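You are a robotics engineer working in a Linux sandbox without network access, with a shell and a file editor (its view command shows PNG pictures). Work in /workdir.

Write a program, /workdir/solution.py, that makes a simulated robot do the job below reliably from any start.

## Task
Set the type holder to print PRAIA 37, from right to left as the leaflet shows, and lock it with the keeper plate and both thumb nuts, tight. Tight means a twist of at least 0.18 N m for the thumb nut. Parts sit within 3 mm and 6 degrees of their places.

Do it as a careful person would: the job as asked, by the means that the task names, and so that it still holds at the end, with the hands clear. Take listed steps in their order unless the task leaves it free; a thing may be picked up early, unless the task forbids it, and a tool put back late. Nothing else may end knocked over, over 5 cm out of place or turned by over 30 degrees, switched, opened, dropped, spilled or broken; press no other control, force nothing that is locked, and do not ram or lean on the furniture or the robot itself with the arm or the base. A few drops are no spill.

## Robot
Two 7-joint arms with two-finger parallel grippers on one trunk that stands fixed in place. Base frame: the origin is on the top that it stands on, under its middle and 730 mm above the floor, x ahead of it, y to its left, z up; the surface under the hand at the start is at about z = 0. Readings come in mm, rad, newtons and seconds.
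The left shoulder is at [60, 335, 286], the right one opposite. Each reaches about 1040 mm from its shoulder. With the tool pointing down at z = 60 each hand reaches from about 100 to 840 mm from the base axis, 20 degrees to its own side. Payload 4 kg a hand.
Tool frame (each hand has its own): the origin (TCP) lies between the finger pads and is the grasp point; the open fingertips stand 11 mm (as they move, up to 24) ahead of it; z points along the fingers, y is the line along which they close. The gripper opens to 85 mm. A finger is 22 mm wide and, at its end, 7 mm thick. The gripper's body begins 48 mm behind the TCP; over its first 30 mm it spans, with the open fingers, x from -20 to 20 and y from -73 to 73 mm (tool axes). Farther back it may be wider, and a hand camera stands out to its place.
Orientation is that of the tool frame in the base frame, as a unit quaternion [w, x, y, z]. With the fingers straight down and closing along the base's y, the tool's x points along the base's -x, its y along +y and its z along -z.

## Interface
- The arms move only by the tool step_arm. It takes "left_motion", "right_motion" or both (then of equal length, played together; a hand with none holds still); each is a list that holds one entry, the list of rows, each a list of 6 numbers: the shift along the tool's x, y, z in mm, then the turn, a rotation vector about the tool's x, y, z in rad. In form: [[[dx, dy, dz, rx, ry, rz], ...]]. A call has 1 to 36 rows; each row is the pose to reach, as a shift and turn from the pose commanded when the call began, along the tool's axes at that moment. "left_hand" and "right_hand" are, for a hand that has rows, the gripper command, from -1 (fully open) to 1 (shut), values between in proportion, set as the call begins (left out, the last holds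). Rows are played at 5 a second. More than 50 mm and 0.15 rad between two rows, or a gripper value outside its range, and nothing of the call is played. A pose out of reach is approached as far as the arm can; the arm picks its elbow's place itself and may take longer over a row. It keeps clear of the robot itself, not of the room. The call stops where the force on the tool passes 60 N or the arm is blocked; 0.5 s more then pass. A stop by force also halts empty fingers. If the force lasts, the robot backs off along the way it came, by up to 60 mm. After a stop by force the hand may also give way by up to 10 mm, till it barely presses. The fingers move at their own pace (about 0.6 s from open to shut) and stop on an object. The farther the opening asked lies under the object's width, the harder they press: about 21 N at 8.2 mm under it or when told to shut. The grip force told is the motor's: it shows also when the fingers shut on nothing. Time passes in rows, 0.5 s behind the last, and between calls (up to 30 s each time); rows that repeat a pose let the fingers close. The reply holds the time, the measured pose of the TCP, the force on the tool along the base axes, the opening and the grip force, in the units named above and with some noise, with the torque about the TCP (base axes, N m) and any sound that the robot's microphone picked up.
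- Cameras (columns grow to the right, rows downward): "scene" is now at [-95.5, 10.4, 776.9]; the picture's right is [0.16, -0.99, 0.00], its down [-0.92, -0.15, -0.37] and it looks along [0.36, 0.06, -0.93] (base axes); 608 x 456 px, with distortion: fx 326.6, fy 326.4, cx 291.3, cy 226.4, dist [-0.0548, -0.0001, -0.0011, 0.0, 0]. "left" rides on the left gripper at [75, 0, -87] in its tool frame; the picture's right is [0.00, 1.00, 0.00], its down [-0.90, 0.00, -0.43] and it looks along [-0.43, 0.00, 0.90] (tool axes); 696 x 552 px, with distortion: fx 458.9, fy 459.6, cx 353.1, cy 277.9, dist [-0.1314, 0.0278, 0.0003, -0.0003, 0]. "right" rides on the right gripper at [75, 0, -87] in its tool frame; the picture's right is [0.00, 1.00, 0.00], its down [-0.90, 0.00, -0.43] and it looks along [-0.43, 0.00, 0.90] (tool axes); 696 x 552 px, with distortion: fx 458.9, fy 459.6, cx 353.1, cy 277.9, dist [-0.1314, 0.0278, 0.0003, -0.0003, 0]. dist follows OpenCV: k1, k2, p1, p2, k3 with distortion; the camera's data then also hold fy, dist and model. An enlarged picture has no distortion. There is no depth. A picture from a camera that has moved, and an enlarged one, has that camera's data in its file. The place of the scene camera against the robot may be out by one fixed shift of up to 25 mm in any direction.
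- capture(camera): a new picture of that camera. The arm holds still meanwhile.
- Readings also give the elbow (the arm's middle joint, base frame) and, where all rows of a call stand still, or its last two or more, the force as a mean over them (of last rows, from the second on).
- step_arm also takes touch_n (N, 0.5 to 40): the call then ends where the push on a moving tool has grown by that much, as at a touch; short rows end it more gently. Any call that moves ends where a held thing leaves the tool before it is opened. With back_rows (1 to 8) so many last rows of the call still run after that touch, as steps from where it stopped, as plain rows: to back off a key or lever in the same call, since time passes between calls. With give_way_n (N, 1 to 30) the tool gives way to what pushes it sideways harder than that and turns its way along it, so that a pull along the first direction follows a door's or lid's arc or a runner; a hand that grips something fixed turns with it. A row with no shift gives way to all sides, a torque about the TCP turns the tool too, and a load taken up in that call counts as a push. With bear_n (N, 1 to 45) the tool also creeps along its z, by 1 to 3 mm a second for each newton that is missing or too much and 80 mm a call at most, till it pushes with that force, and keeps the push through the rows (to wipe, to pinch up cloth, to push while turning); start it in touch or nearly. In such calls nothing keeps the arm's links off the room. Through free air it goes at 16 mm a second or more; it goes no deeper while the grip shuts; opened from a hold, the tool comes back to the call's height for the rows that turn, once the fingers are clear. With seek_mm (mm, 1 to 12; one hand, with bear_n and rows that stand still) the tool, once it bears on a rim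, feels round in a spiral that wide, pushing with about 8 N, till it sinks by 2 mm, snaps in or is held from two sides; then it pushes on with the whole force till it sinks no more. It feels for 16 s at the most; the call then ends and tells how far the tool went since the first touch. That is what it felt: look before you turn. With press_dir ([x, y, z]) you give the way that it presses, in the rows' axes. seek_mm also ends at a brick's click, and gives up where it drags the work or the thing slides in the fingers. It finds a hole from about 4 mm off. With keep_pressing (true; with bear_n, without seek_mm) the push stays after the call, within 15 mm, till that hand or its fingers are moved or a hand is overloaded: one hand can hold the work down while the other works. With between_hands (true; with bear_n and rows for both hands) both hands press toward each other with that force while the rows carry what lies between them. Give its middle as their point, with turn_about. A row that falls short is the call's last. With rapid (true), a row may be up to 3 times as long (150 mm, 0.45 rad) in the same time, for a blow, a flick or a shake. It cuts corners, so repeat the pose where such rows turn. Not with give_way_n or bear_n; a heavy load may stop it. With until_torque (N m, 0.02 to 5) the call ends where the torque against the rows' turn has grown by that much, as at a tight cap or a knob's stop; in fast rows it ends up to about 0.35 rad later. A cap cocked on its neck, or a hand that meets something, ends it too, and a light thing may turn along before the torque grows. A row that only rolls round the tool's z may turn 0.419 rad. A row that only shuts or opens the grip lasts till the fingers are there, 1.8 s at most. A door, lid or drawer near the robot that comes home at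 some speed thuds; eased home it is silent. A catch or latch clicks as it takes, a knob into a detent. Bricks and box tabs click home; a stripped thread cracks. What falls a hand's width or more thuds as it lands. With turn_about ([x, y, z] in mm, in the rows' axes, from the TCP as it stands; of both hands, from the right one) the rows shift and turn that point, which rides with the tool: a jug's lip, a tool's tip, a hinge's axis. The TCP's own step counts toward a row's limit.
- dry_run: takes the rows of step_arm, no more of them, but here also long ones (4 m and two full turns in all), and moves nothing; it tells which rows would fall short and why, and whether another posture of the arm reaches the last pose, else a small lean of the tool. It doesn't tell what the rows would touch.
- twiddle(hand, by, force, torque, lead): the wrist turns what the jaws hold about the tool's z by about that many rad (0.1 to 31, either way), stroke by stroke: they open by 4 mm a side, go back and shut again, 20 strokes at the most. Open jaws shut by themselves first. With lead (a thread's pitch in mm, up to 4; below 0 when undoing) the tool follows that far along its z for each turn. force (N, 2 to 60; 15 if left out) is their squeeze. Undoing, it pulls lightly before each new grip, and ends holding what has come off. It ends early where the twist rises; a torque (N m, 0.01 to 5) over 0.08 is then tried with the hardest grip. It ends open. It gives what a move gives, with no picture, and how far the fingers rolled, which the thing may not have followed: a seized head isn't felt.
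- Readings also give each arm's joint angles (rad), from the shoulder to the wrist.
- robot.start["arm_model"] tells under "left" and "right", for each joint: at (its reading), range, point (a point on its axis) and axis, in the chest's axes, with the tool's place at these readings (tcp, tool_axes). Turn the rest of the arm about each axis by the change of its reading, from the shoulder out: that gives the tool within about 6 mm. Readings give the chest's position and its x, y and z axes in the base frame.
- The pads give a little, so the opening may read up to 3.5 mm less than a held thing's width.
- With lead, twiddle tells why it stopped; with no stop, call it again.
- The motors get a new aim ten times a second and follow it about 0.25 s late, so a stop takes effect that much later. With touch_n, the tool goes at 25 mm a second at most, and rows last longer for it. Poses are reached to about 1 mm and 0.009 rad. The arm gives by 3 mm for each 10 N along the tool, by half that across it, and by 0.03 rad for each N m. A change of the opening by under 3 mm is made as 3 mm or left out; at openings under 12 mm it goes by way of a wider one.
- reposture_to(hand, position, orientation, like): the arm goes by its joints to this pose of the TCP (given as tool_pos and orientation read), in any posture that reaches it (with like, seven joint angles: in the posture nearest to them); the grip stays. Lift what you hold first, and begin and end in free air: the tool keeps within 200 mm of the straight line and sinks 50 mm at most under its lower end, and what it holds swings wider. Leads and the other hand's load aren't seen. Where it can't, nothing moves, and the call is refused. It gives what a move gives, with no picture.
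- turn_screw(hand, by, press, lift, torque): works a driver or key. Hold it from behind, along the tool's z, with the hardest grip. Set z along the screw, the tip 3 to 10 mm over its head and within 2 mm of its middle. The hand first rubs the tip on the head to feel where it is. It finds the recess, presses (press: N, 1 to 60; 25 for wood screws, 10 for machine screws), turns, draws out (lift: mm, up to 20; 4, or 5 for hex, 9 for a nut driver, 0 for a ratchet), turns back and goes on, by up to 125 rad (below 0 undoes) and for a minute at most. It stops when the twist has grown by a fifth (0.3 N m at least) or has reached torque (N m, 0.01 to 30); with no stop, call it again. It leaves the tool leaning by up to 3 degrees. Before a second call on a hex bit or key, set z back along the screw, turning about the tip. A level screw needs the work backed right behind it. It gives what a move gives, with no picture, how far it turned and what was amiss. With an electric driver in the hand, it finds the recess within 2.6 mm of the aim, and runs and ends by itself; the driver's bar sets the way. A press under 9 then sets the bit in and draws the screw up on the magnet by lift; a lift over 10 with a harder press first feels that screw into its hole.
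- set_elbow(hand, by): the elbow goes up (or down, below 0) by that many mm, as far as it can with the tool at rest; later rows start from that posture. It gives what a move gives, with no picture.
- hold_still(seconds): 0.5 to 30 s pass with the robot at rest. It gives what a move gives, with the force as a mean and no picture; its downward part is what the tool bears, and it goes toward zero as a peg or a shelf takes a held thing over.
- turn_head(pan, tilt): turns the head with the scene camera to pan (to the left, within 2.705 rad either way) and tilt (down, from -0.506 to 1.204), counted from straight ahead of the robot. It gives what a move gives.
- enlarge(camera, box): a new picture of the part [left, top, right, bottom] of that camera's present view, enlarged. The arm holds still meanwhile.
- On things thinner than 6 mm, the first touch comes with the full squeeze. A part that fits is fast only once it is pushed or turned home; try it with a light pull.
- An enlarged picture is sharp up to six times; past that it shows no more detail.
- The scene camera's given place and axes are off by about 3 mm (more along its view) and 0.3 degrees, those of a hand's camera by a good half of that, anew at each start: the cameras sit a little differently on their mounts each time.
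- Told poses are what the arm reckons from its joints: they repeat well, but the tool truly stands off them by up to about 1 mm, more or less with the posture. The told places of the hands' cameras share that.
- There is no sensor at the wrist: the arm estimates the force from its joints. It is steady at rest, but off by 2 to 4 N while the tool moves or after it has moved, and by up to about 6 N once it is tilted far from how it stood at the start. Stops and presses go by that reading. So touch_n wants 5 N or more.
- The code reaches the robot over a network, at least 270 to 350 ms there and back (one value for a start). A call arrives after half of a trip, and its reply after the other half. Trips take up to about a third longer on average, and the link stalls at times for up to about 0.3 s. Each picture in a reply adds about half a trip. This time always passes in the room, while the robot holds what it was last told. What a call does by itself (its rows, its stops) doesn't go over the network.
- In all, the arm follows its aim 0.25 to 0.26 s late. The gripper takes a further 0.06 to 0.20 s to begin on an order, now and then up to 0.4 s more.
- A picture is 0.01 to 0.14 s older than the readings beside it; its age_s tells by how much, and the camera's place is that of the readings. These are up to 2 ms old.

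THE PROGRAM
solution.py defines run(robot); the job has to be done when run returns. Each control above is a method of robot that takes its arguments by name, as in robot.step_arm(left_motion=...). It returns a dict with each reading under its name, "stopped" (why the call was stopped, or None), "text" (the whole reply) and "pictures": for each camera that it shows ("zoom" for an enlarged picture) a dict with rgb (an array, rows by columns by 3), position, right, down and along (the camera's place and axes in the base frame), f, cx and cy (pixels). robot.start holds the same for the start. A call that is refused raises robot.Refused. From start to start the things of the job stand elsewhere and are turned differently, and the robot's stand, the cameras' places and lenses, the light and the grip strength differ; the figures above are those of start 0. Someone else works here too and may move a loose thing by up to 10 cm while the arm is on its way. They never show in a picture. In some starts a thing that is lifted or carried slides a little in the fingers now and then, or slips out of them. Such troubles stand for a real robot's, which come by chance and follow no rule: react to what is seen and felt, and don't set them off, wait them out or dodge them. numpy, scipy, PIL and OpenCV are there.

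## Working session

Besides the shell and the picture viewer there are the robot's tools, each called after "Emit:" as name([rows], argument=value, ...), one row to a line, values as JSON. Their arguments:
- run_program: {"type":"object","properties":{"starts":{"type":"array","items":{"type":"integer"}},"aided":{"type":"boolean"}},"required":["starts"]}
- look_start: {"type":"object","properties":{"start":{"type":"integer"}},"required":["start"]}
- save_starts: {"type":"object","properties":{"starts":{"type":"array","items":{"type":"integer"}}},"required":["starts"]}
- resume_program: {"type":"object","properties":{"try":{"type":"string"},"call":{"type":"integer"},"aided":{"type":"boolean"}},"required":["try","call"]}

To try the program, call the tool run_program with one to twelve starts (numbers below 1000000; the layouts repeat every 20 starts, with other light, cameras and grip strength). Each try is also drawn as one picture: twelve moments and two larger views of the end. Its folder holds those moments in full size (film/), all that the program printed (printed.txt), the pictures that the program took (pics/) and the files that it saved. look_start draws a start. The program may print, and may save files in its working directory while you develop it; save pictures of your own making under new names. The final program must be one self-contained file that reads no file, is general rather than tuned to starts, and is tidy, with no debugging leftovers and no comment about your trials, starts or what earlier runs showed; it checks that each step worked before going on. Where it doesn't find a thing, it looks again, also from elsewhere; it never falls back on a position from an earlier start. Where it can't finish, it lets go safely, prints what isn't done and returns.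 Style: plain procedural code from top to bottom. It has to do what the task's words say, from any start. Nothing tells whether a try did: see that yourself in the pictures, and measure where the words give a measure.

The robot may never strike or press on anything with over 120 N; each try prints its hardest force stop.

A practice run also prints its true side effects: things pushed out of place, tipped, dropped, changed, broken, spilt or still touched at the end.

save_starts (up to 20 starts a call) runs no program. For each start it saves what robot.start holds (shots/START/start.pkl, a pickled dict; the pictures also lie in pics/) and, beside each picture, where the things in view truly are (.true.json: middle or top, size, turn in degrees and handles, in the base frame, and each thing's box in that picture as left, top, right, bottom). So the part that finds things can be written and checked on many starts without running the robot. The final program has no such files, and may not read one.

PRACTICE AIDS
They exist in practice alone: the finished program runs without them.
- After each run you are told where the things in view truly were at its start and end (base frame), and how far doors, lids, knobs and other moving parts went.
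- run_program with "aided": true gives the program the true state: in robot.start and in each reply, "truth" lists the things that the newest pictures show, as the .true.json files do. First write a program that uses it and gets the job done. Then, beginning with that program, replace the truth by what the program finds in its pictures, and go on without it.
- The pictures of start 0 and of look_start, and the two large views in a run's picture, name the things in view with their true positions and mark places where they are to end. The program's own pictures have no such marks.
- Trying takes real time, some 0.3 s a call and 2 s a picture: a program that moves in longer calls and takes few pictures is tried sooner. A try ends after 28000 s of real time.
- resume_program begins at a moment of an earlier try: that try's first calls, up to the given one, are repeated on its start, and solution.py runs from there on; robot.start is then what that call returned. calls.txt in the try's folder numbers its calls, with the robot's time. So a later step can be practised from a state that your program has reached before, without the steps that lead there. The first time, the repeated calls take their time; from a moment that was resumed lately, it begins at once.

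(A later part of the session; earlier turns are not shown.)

Emit:
resume_program(try="046_start259", call=278)

```text
start 259: the program ran to its end; ended at 820 s after 0 calls; force stops 0; side effects: none; picture: runs/055_start259/film.png
truly, at the start (base frame, mm): type holder middle [417.0, 127.0, 23.0], turned -85.0 degrees; letter p slug middle [384.0, 380.0, 12.0], turned -90.0 degrees; letter r slug middle [407.0, -75.0, 12.0], turned 122.0 degrees; letter a slug middle [195.0, 67.0, 12.0], turned -147.0 degrees; letter i slug middle [308.0, -168.0, 12.0], turned -165.0 degrees; letter a slug middle [273.0, 277.0, 12.0], turned 149.0 degrees; figure three slug middle [166.0, 22.0, 12.0], turned -64.0 degrees; figure seven slug middle [287.0, -98.0, 12.0], turned -18.0 degrees; keeper plate middle [279.0, 111.0, 4.0], turned -97.0 degrees; thumb nut middle [399.0, -23.0, 8.0], turned -4.0 degrees; thumb nut middle [388.0, -143.0, 8.0], turned -30.0 degrees; heel tip middle [360.0, -318.0, 135.0], turned -90.0 degrees; heel lift middle [360.0, -318.0, 126.0], turned -90.0 degrees; heel trim middle [360.0, -318.0, 118.0], turned -90.0 degrees; cracked heel block middle [360.0, -318.0, 101.0], turned -90.0 degrees; figure four slug middle [400.0, 265.0, 12.0], turned -90.0 degrees
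truly, at the end (base frame, mm): type holder middle [417.0, 127.0, 23.0], turned -86.0 degrees; letter p slug middle [376.0, 70.0, 26.0], turned -86.0 degrees; letter r slug middle [375.0, 86.0, 26.0], turned -86.0 degrees; letter a slug middle [374.0, 104.0, 26.0], turned -86.0 degrees; letter i slug middle [372.0, 119.0, 26.0], turned 94.0 degrees; letter a slug middle [371.0, 135.0, 26.0], turned -86.0 degrees; figure three slug middle [369.0, 161.0, 26.0], turned -85.0 degrees; figure seven slug middle [367.0, 176.0, 26.0], turned -86.0 degrees; keeper plate middle [372.0, 124.0, 26.0], turned -85.0 degrees; thumb nut middle [378.0, 40.0, 38.0], turned 13.0 degrees; thumb nut middle [365.0, 207.0, 38.0], turned -24.0 degrees; figure four slug middle [400.0, 265.0, 12.0], turned -90.0 degrees; foil die leaflet middle [632.0, 315.0, 133.0], turned -89.0 degrees; letter l slug middle [340.0, -95.0, 12.0], turned -90.0 degrees; scrap tray middle [320.0, -645.0, 15.0], turned -90.0 degrees; heel leaflet middle [629.0, -148.0, 133.0], turned -90.0 degrees
left_tool_pos: [365.5, 207.5, 65.1]
left_opening: 40.9
right_tool_pos: [86.2, -699.0, 260.4]
right_opening: 35.6
fingers rolled: 0.297
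stopped: the twist at the wrist rose to the torque asked for
```

```bash
cd /workdir && cp dev/solution_final_046.py solution.py && cmp solution.py runs/046_start250/solution.py && echo restored && python3 - <<'EOF'
import glob, cv2, numpy as np
tiles=[]
for d in sorted(glob.glob('runs/046_start25*')):
    f=sorted(glob.glob(d+'/pics/*_zoom.png'))[-1]
    g=sorted(x for x in glob.glob(d+'/pics/*.png') if 'zoom' not in x)[-1]
    im=np.vstack([cv2.resize(cv2.imread(x),(380,300)) for x in (g,f)])
    cv2.putText(im,d[-3:],(5,25),0,0.9,(0,0,255),2); tiles.append(im)
cv2.imwrite('/tmp/ends.png',np.vstack([np.hstack(tiles[:5]),np.hstack(tiles[5:])]))
EOF
```

```text
restored
```

View /tmp/ends.png

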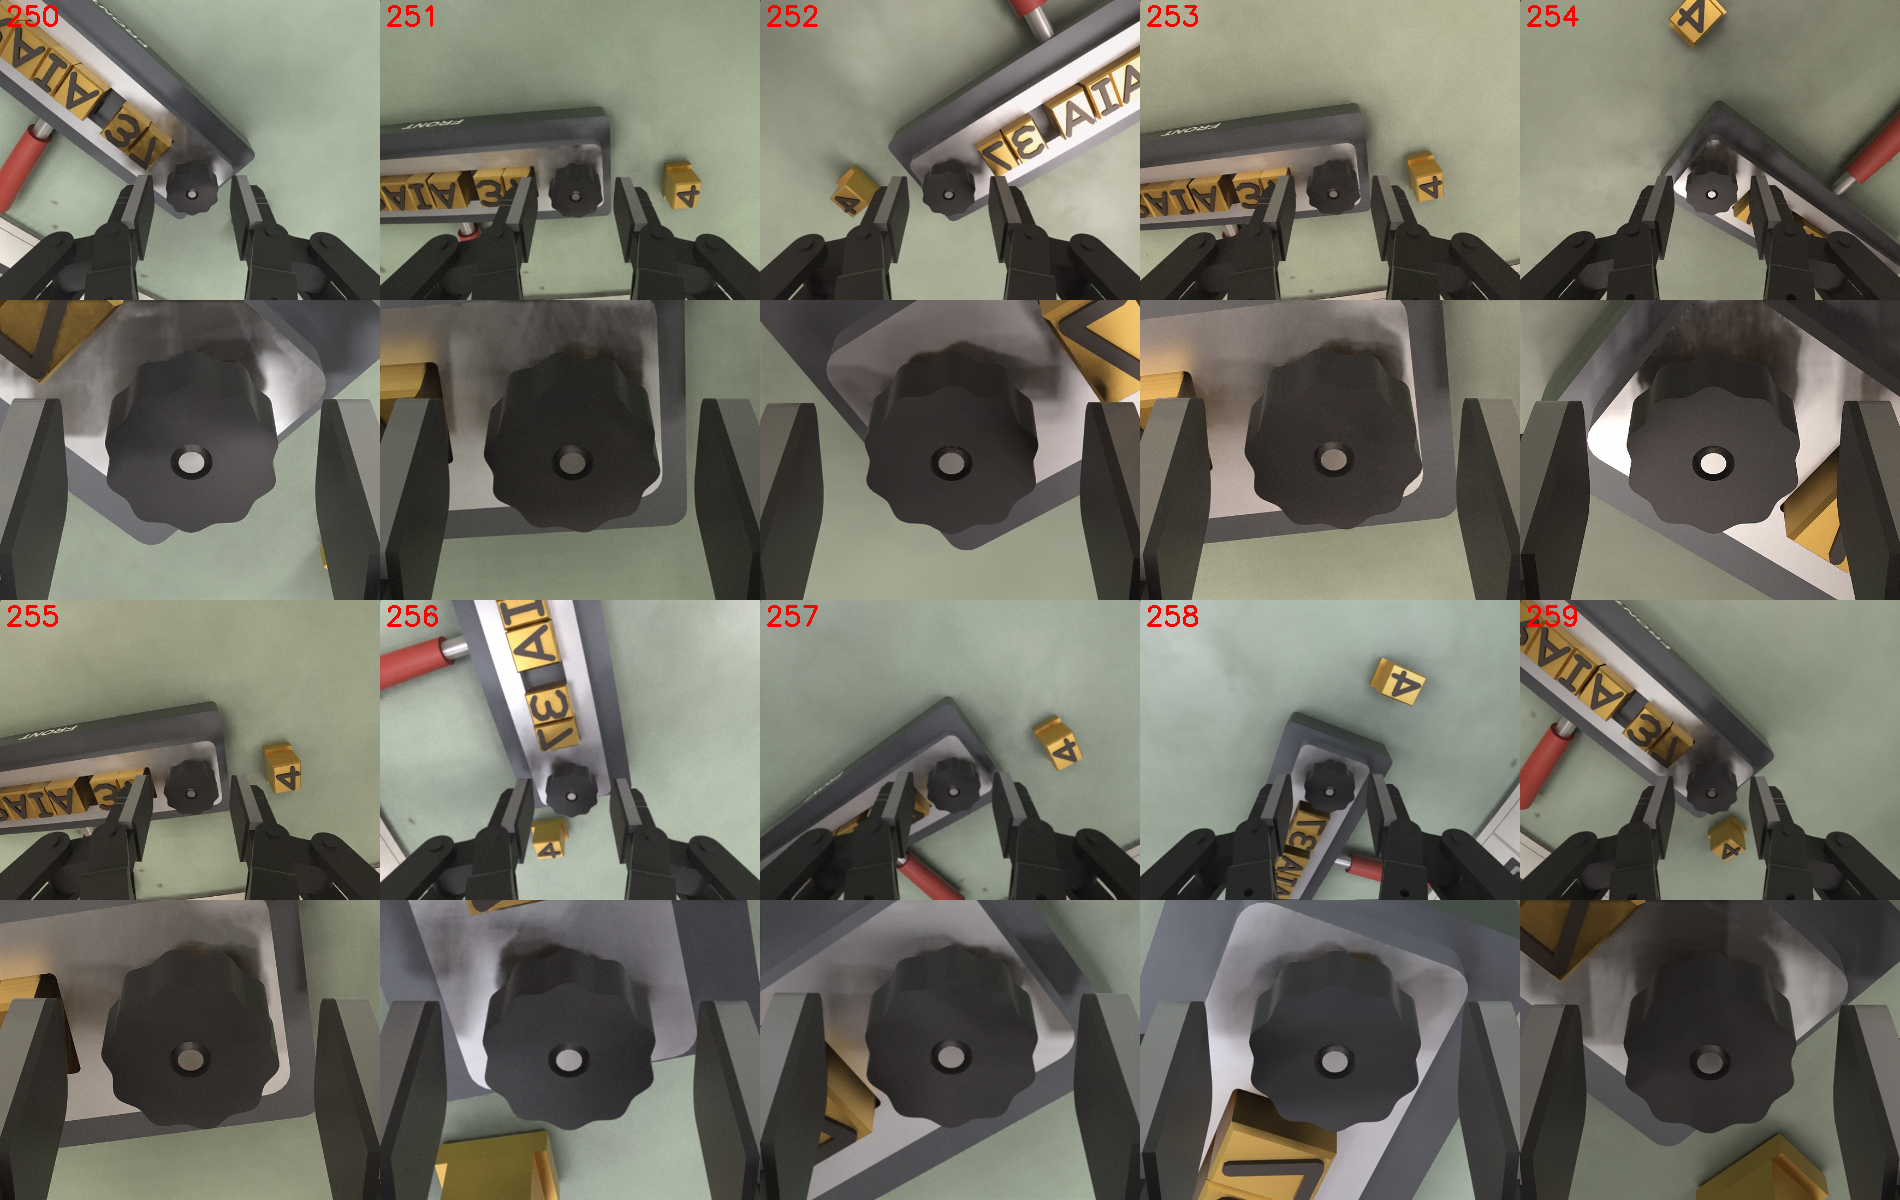

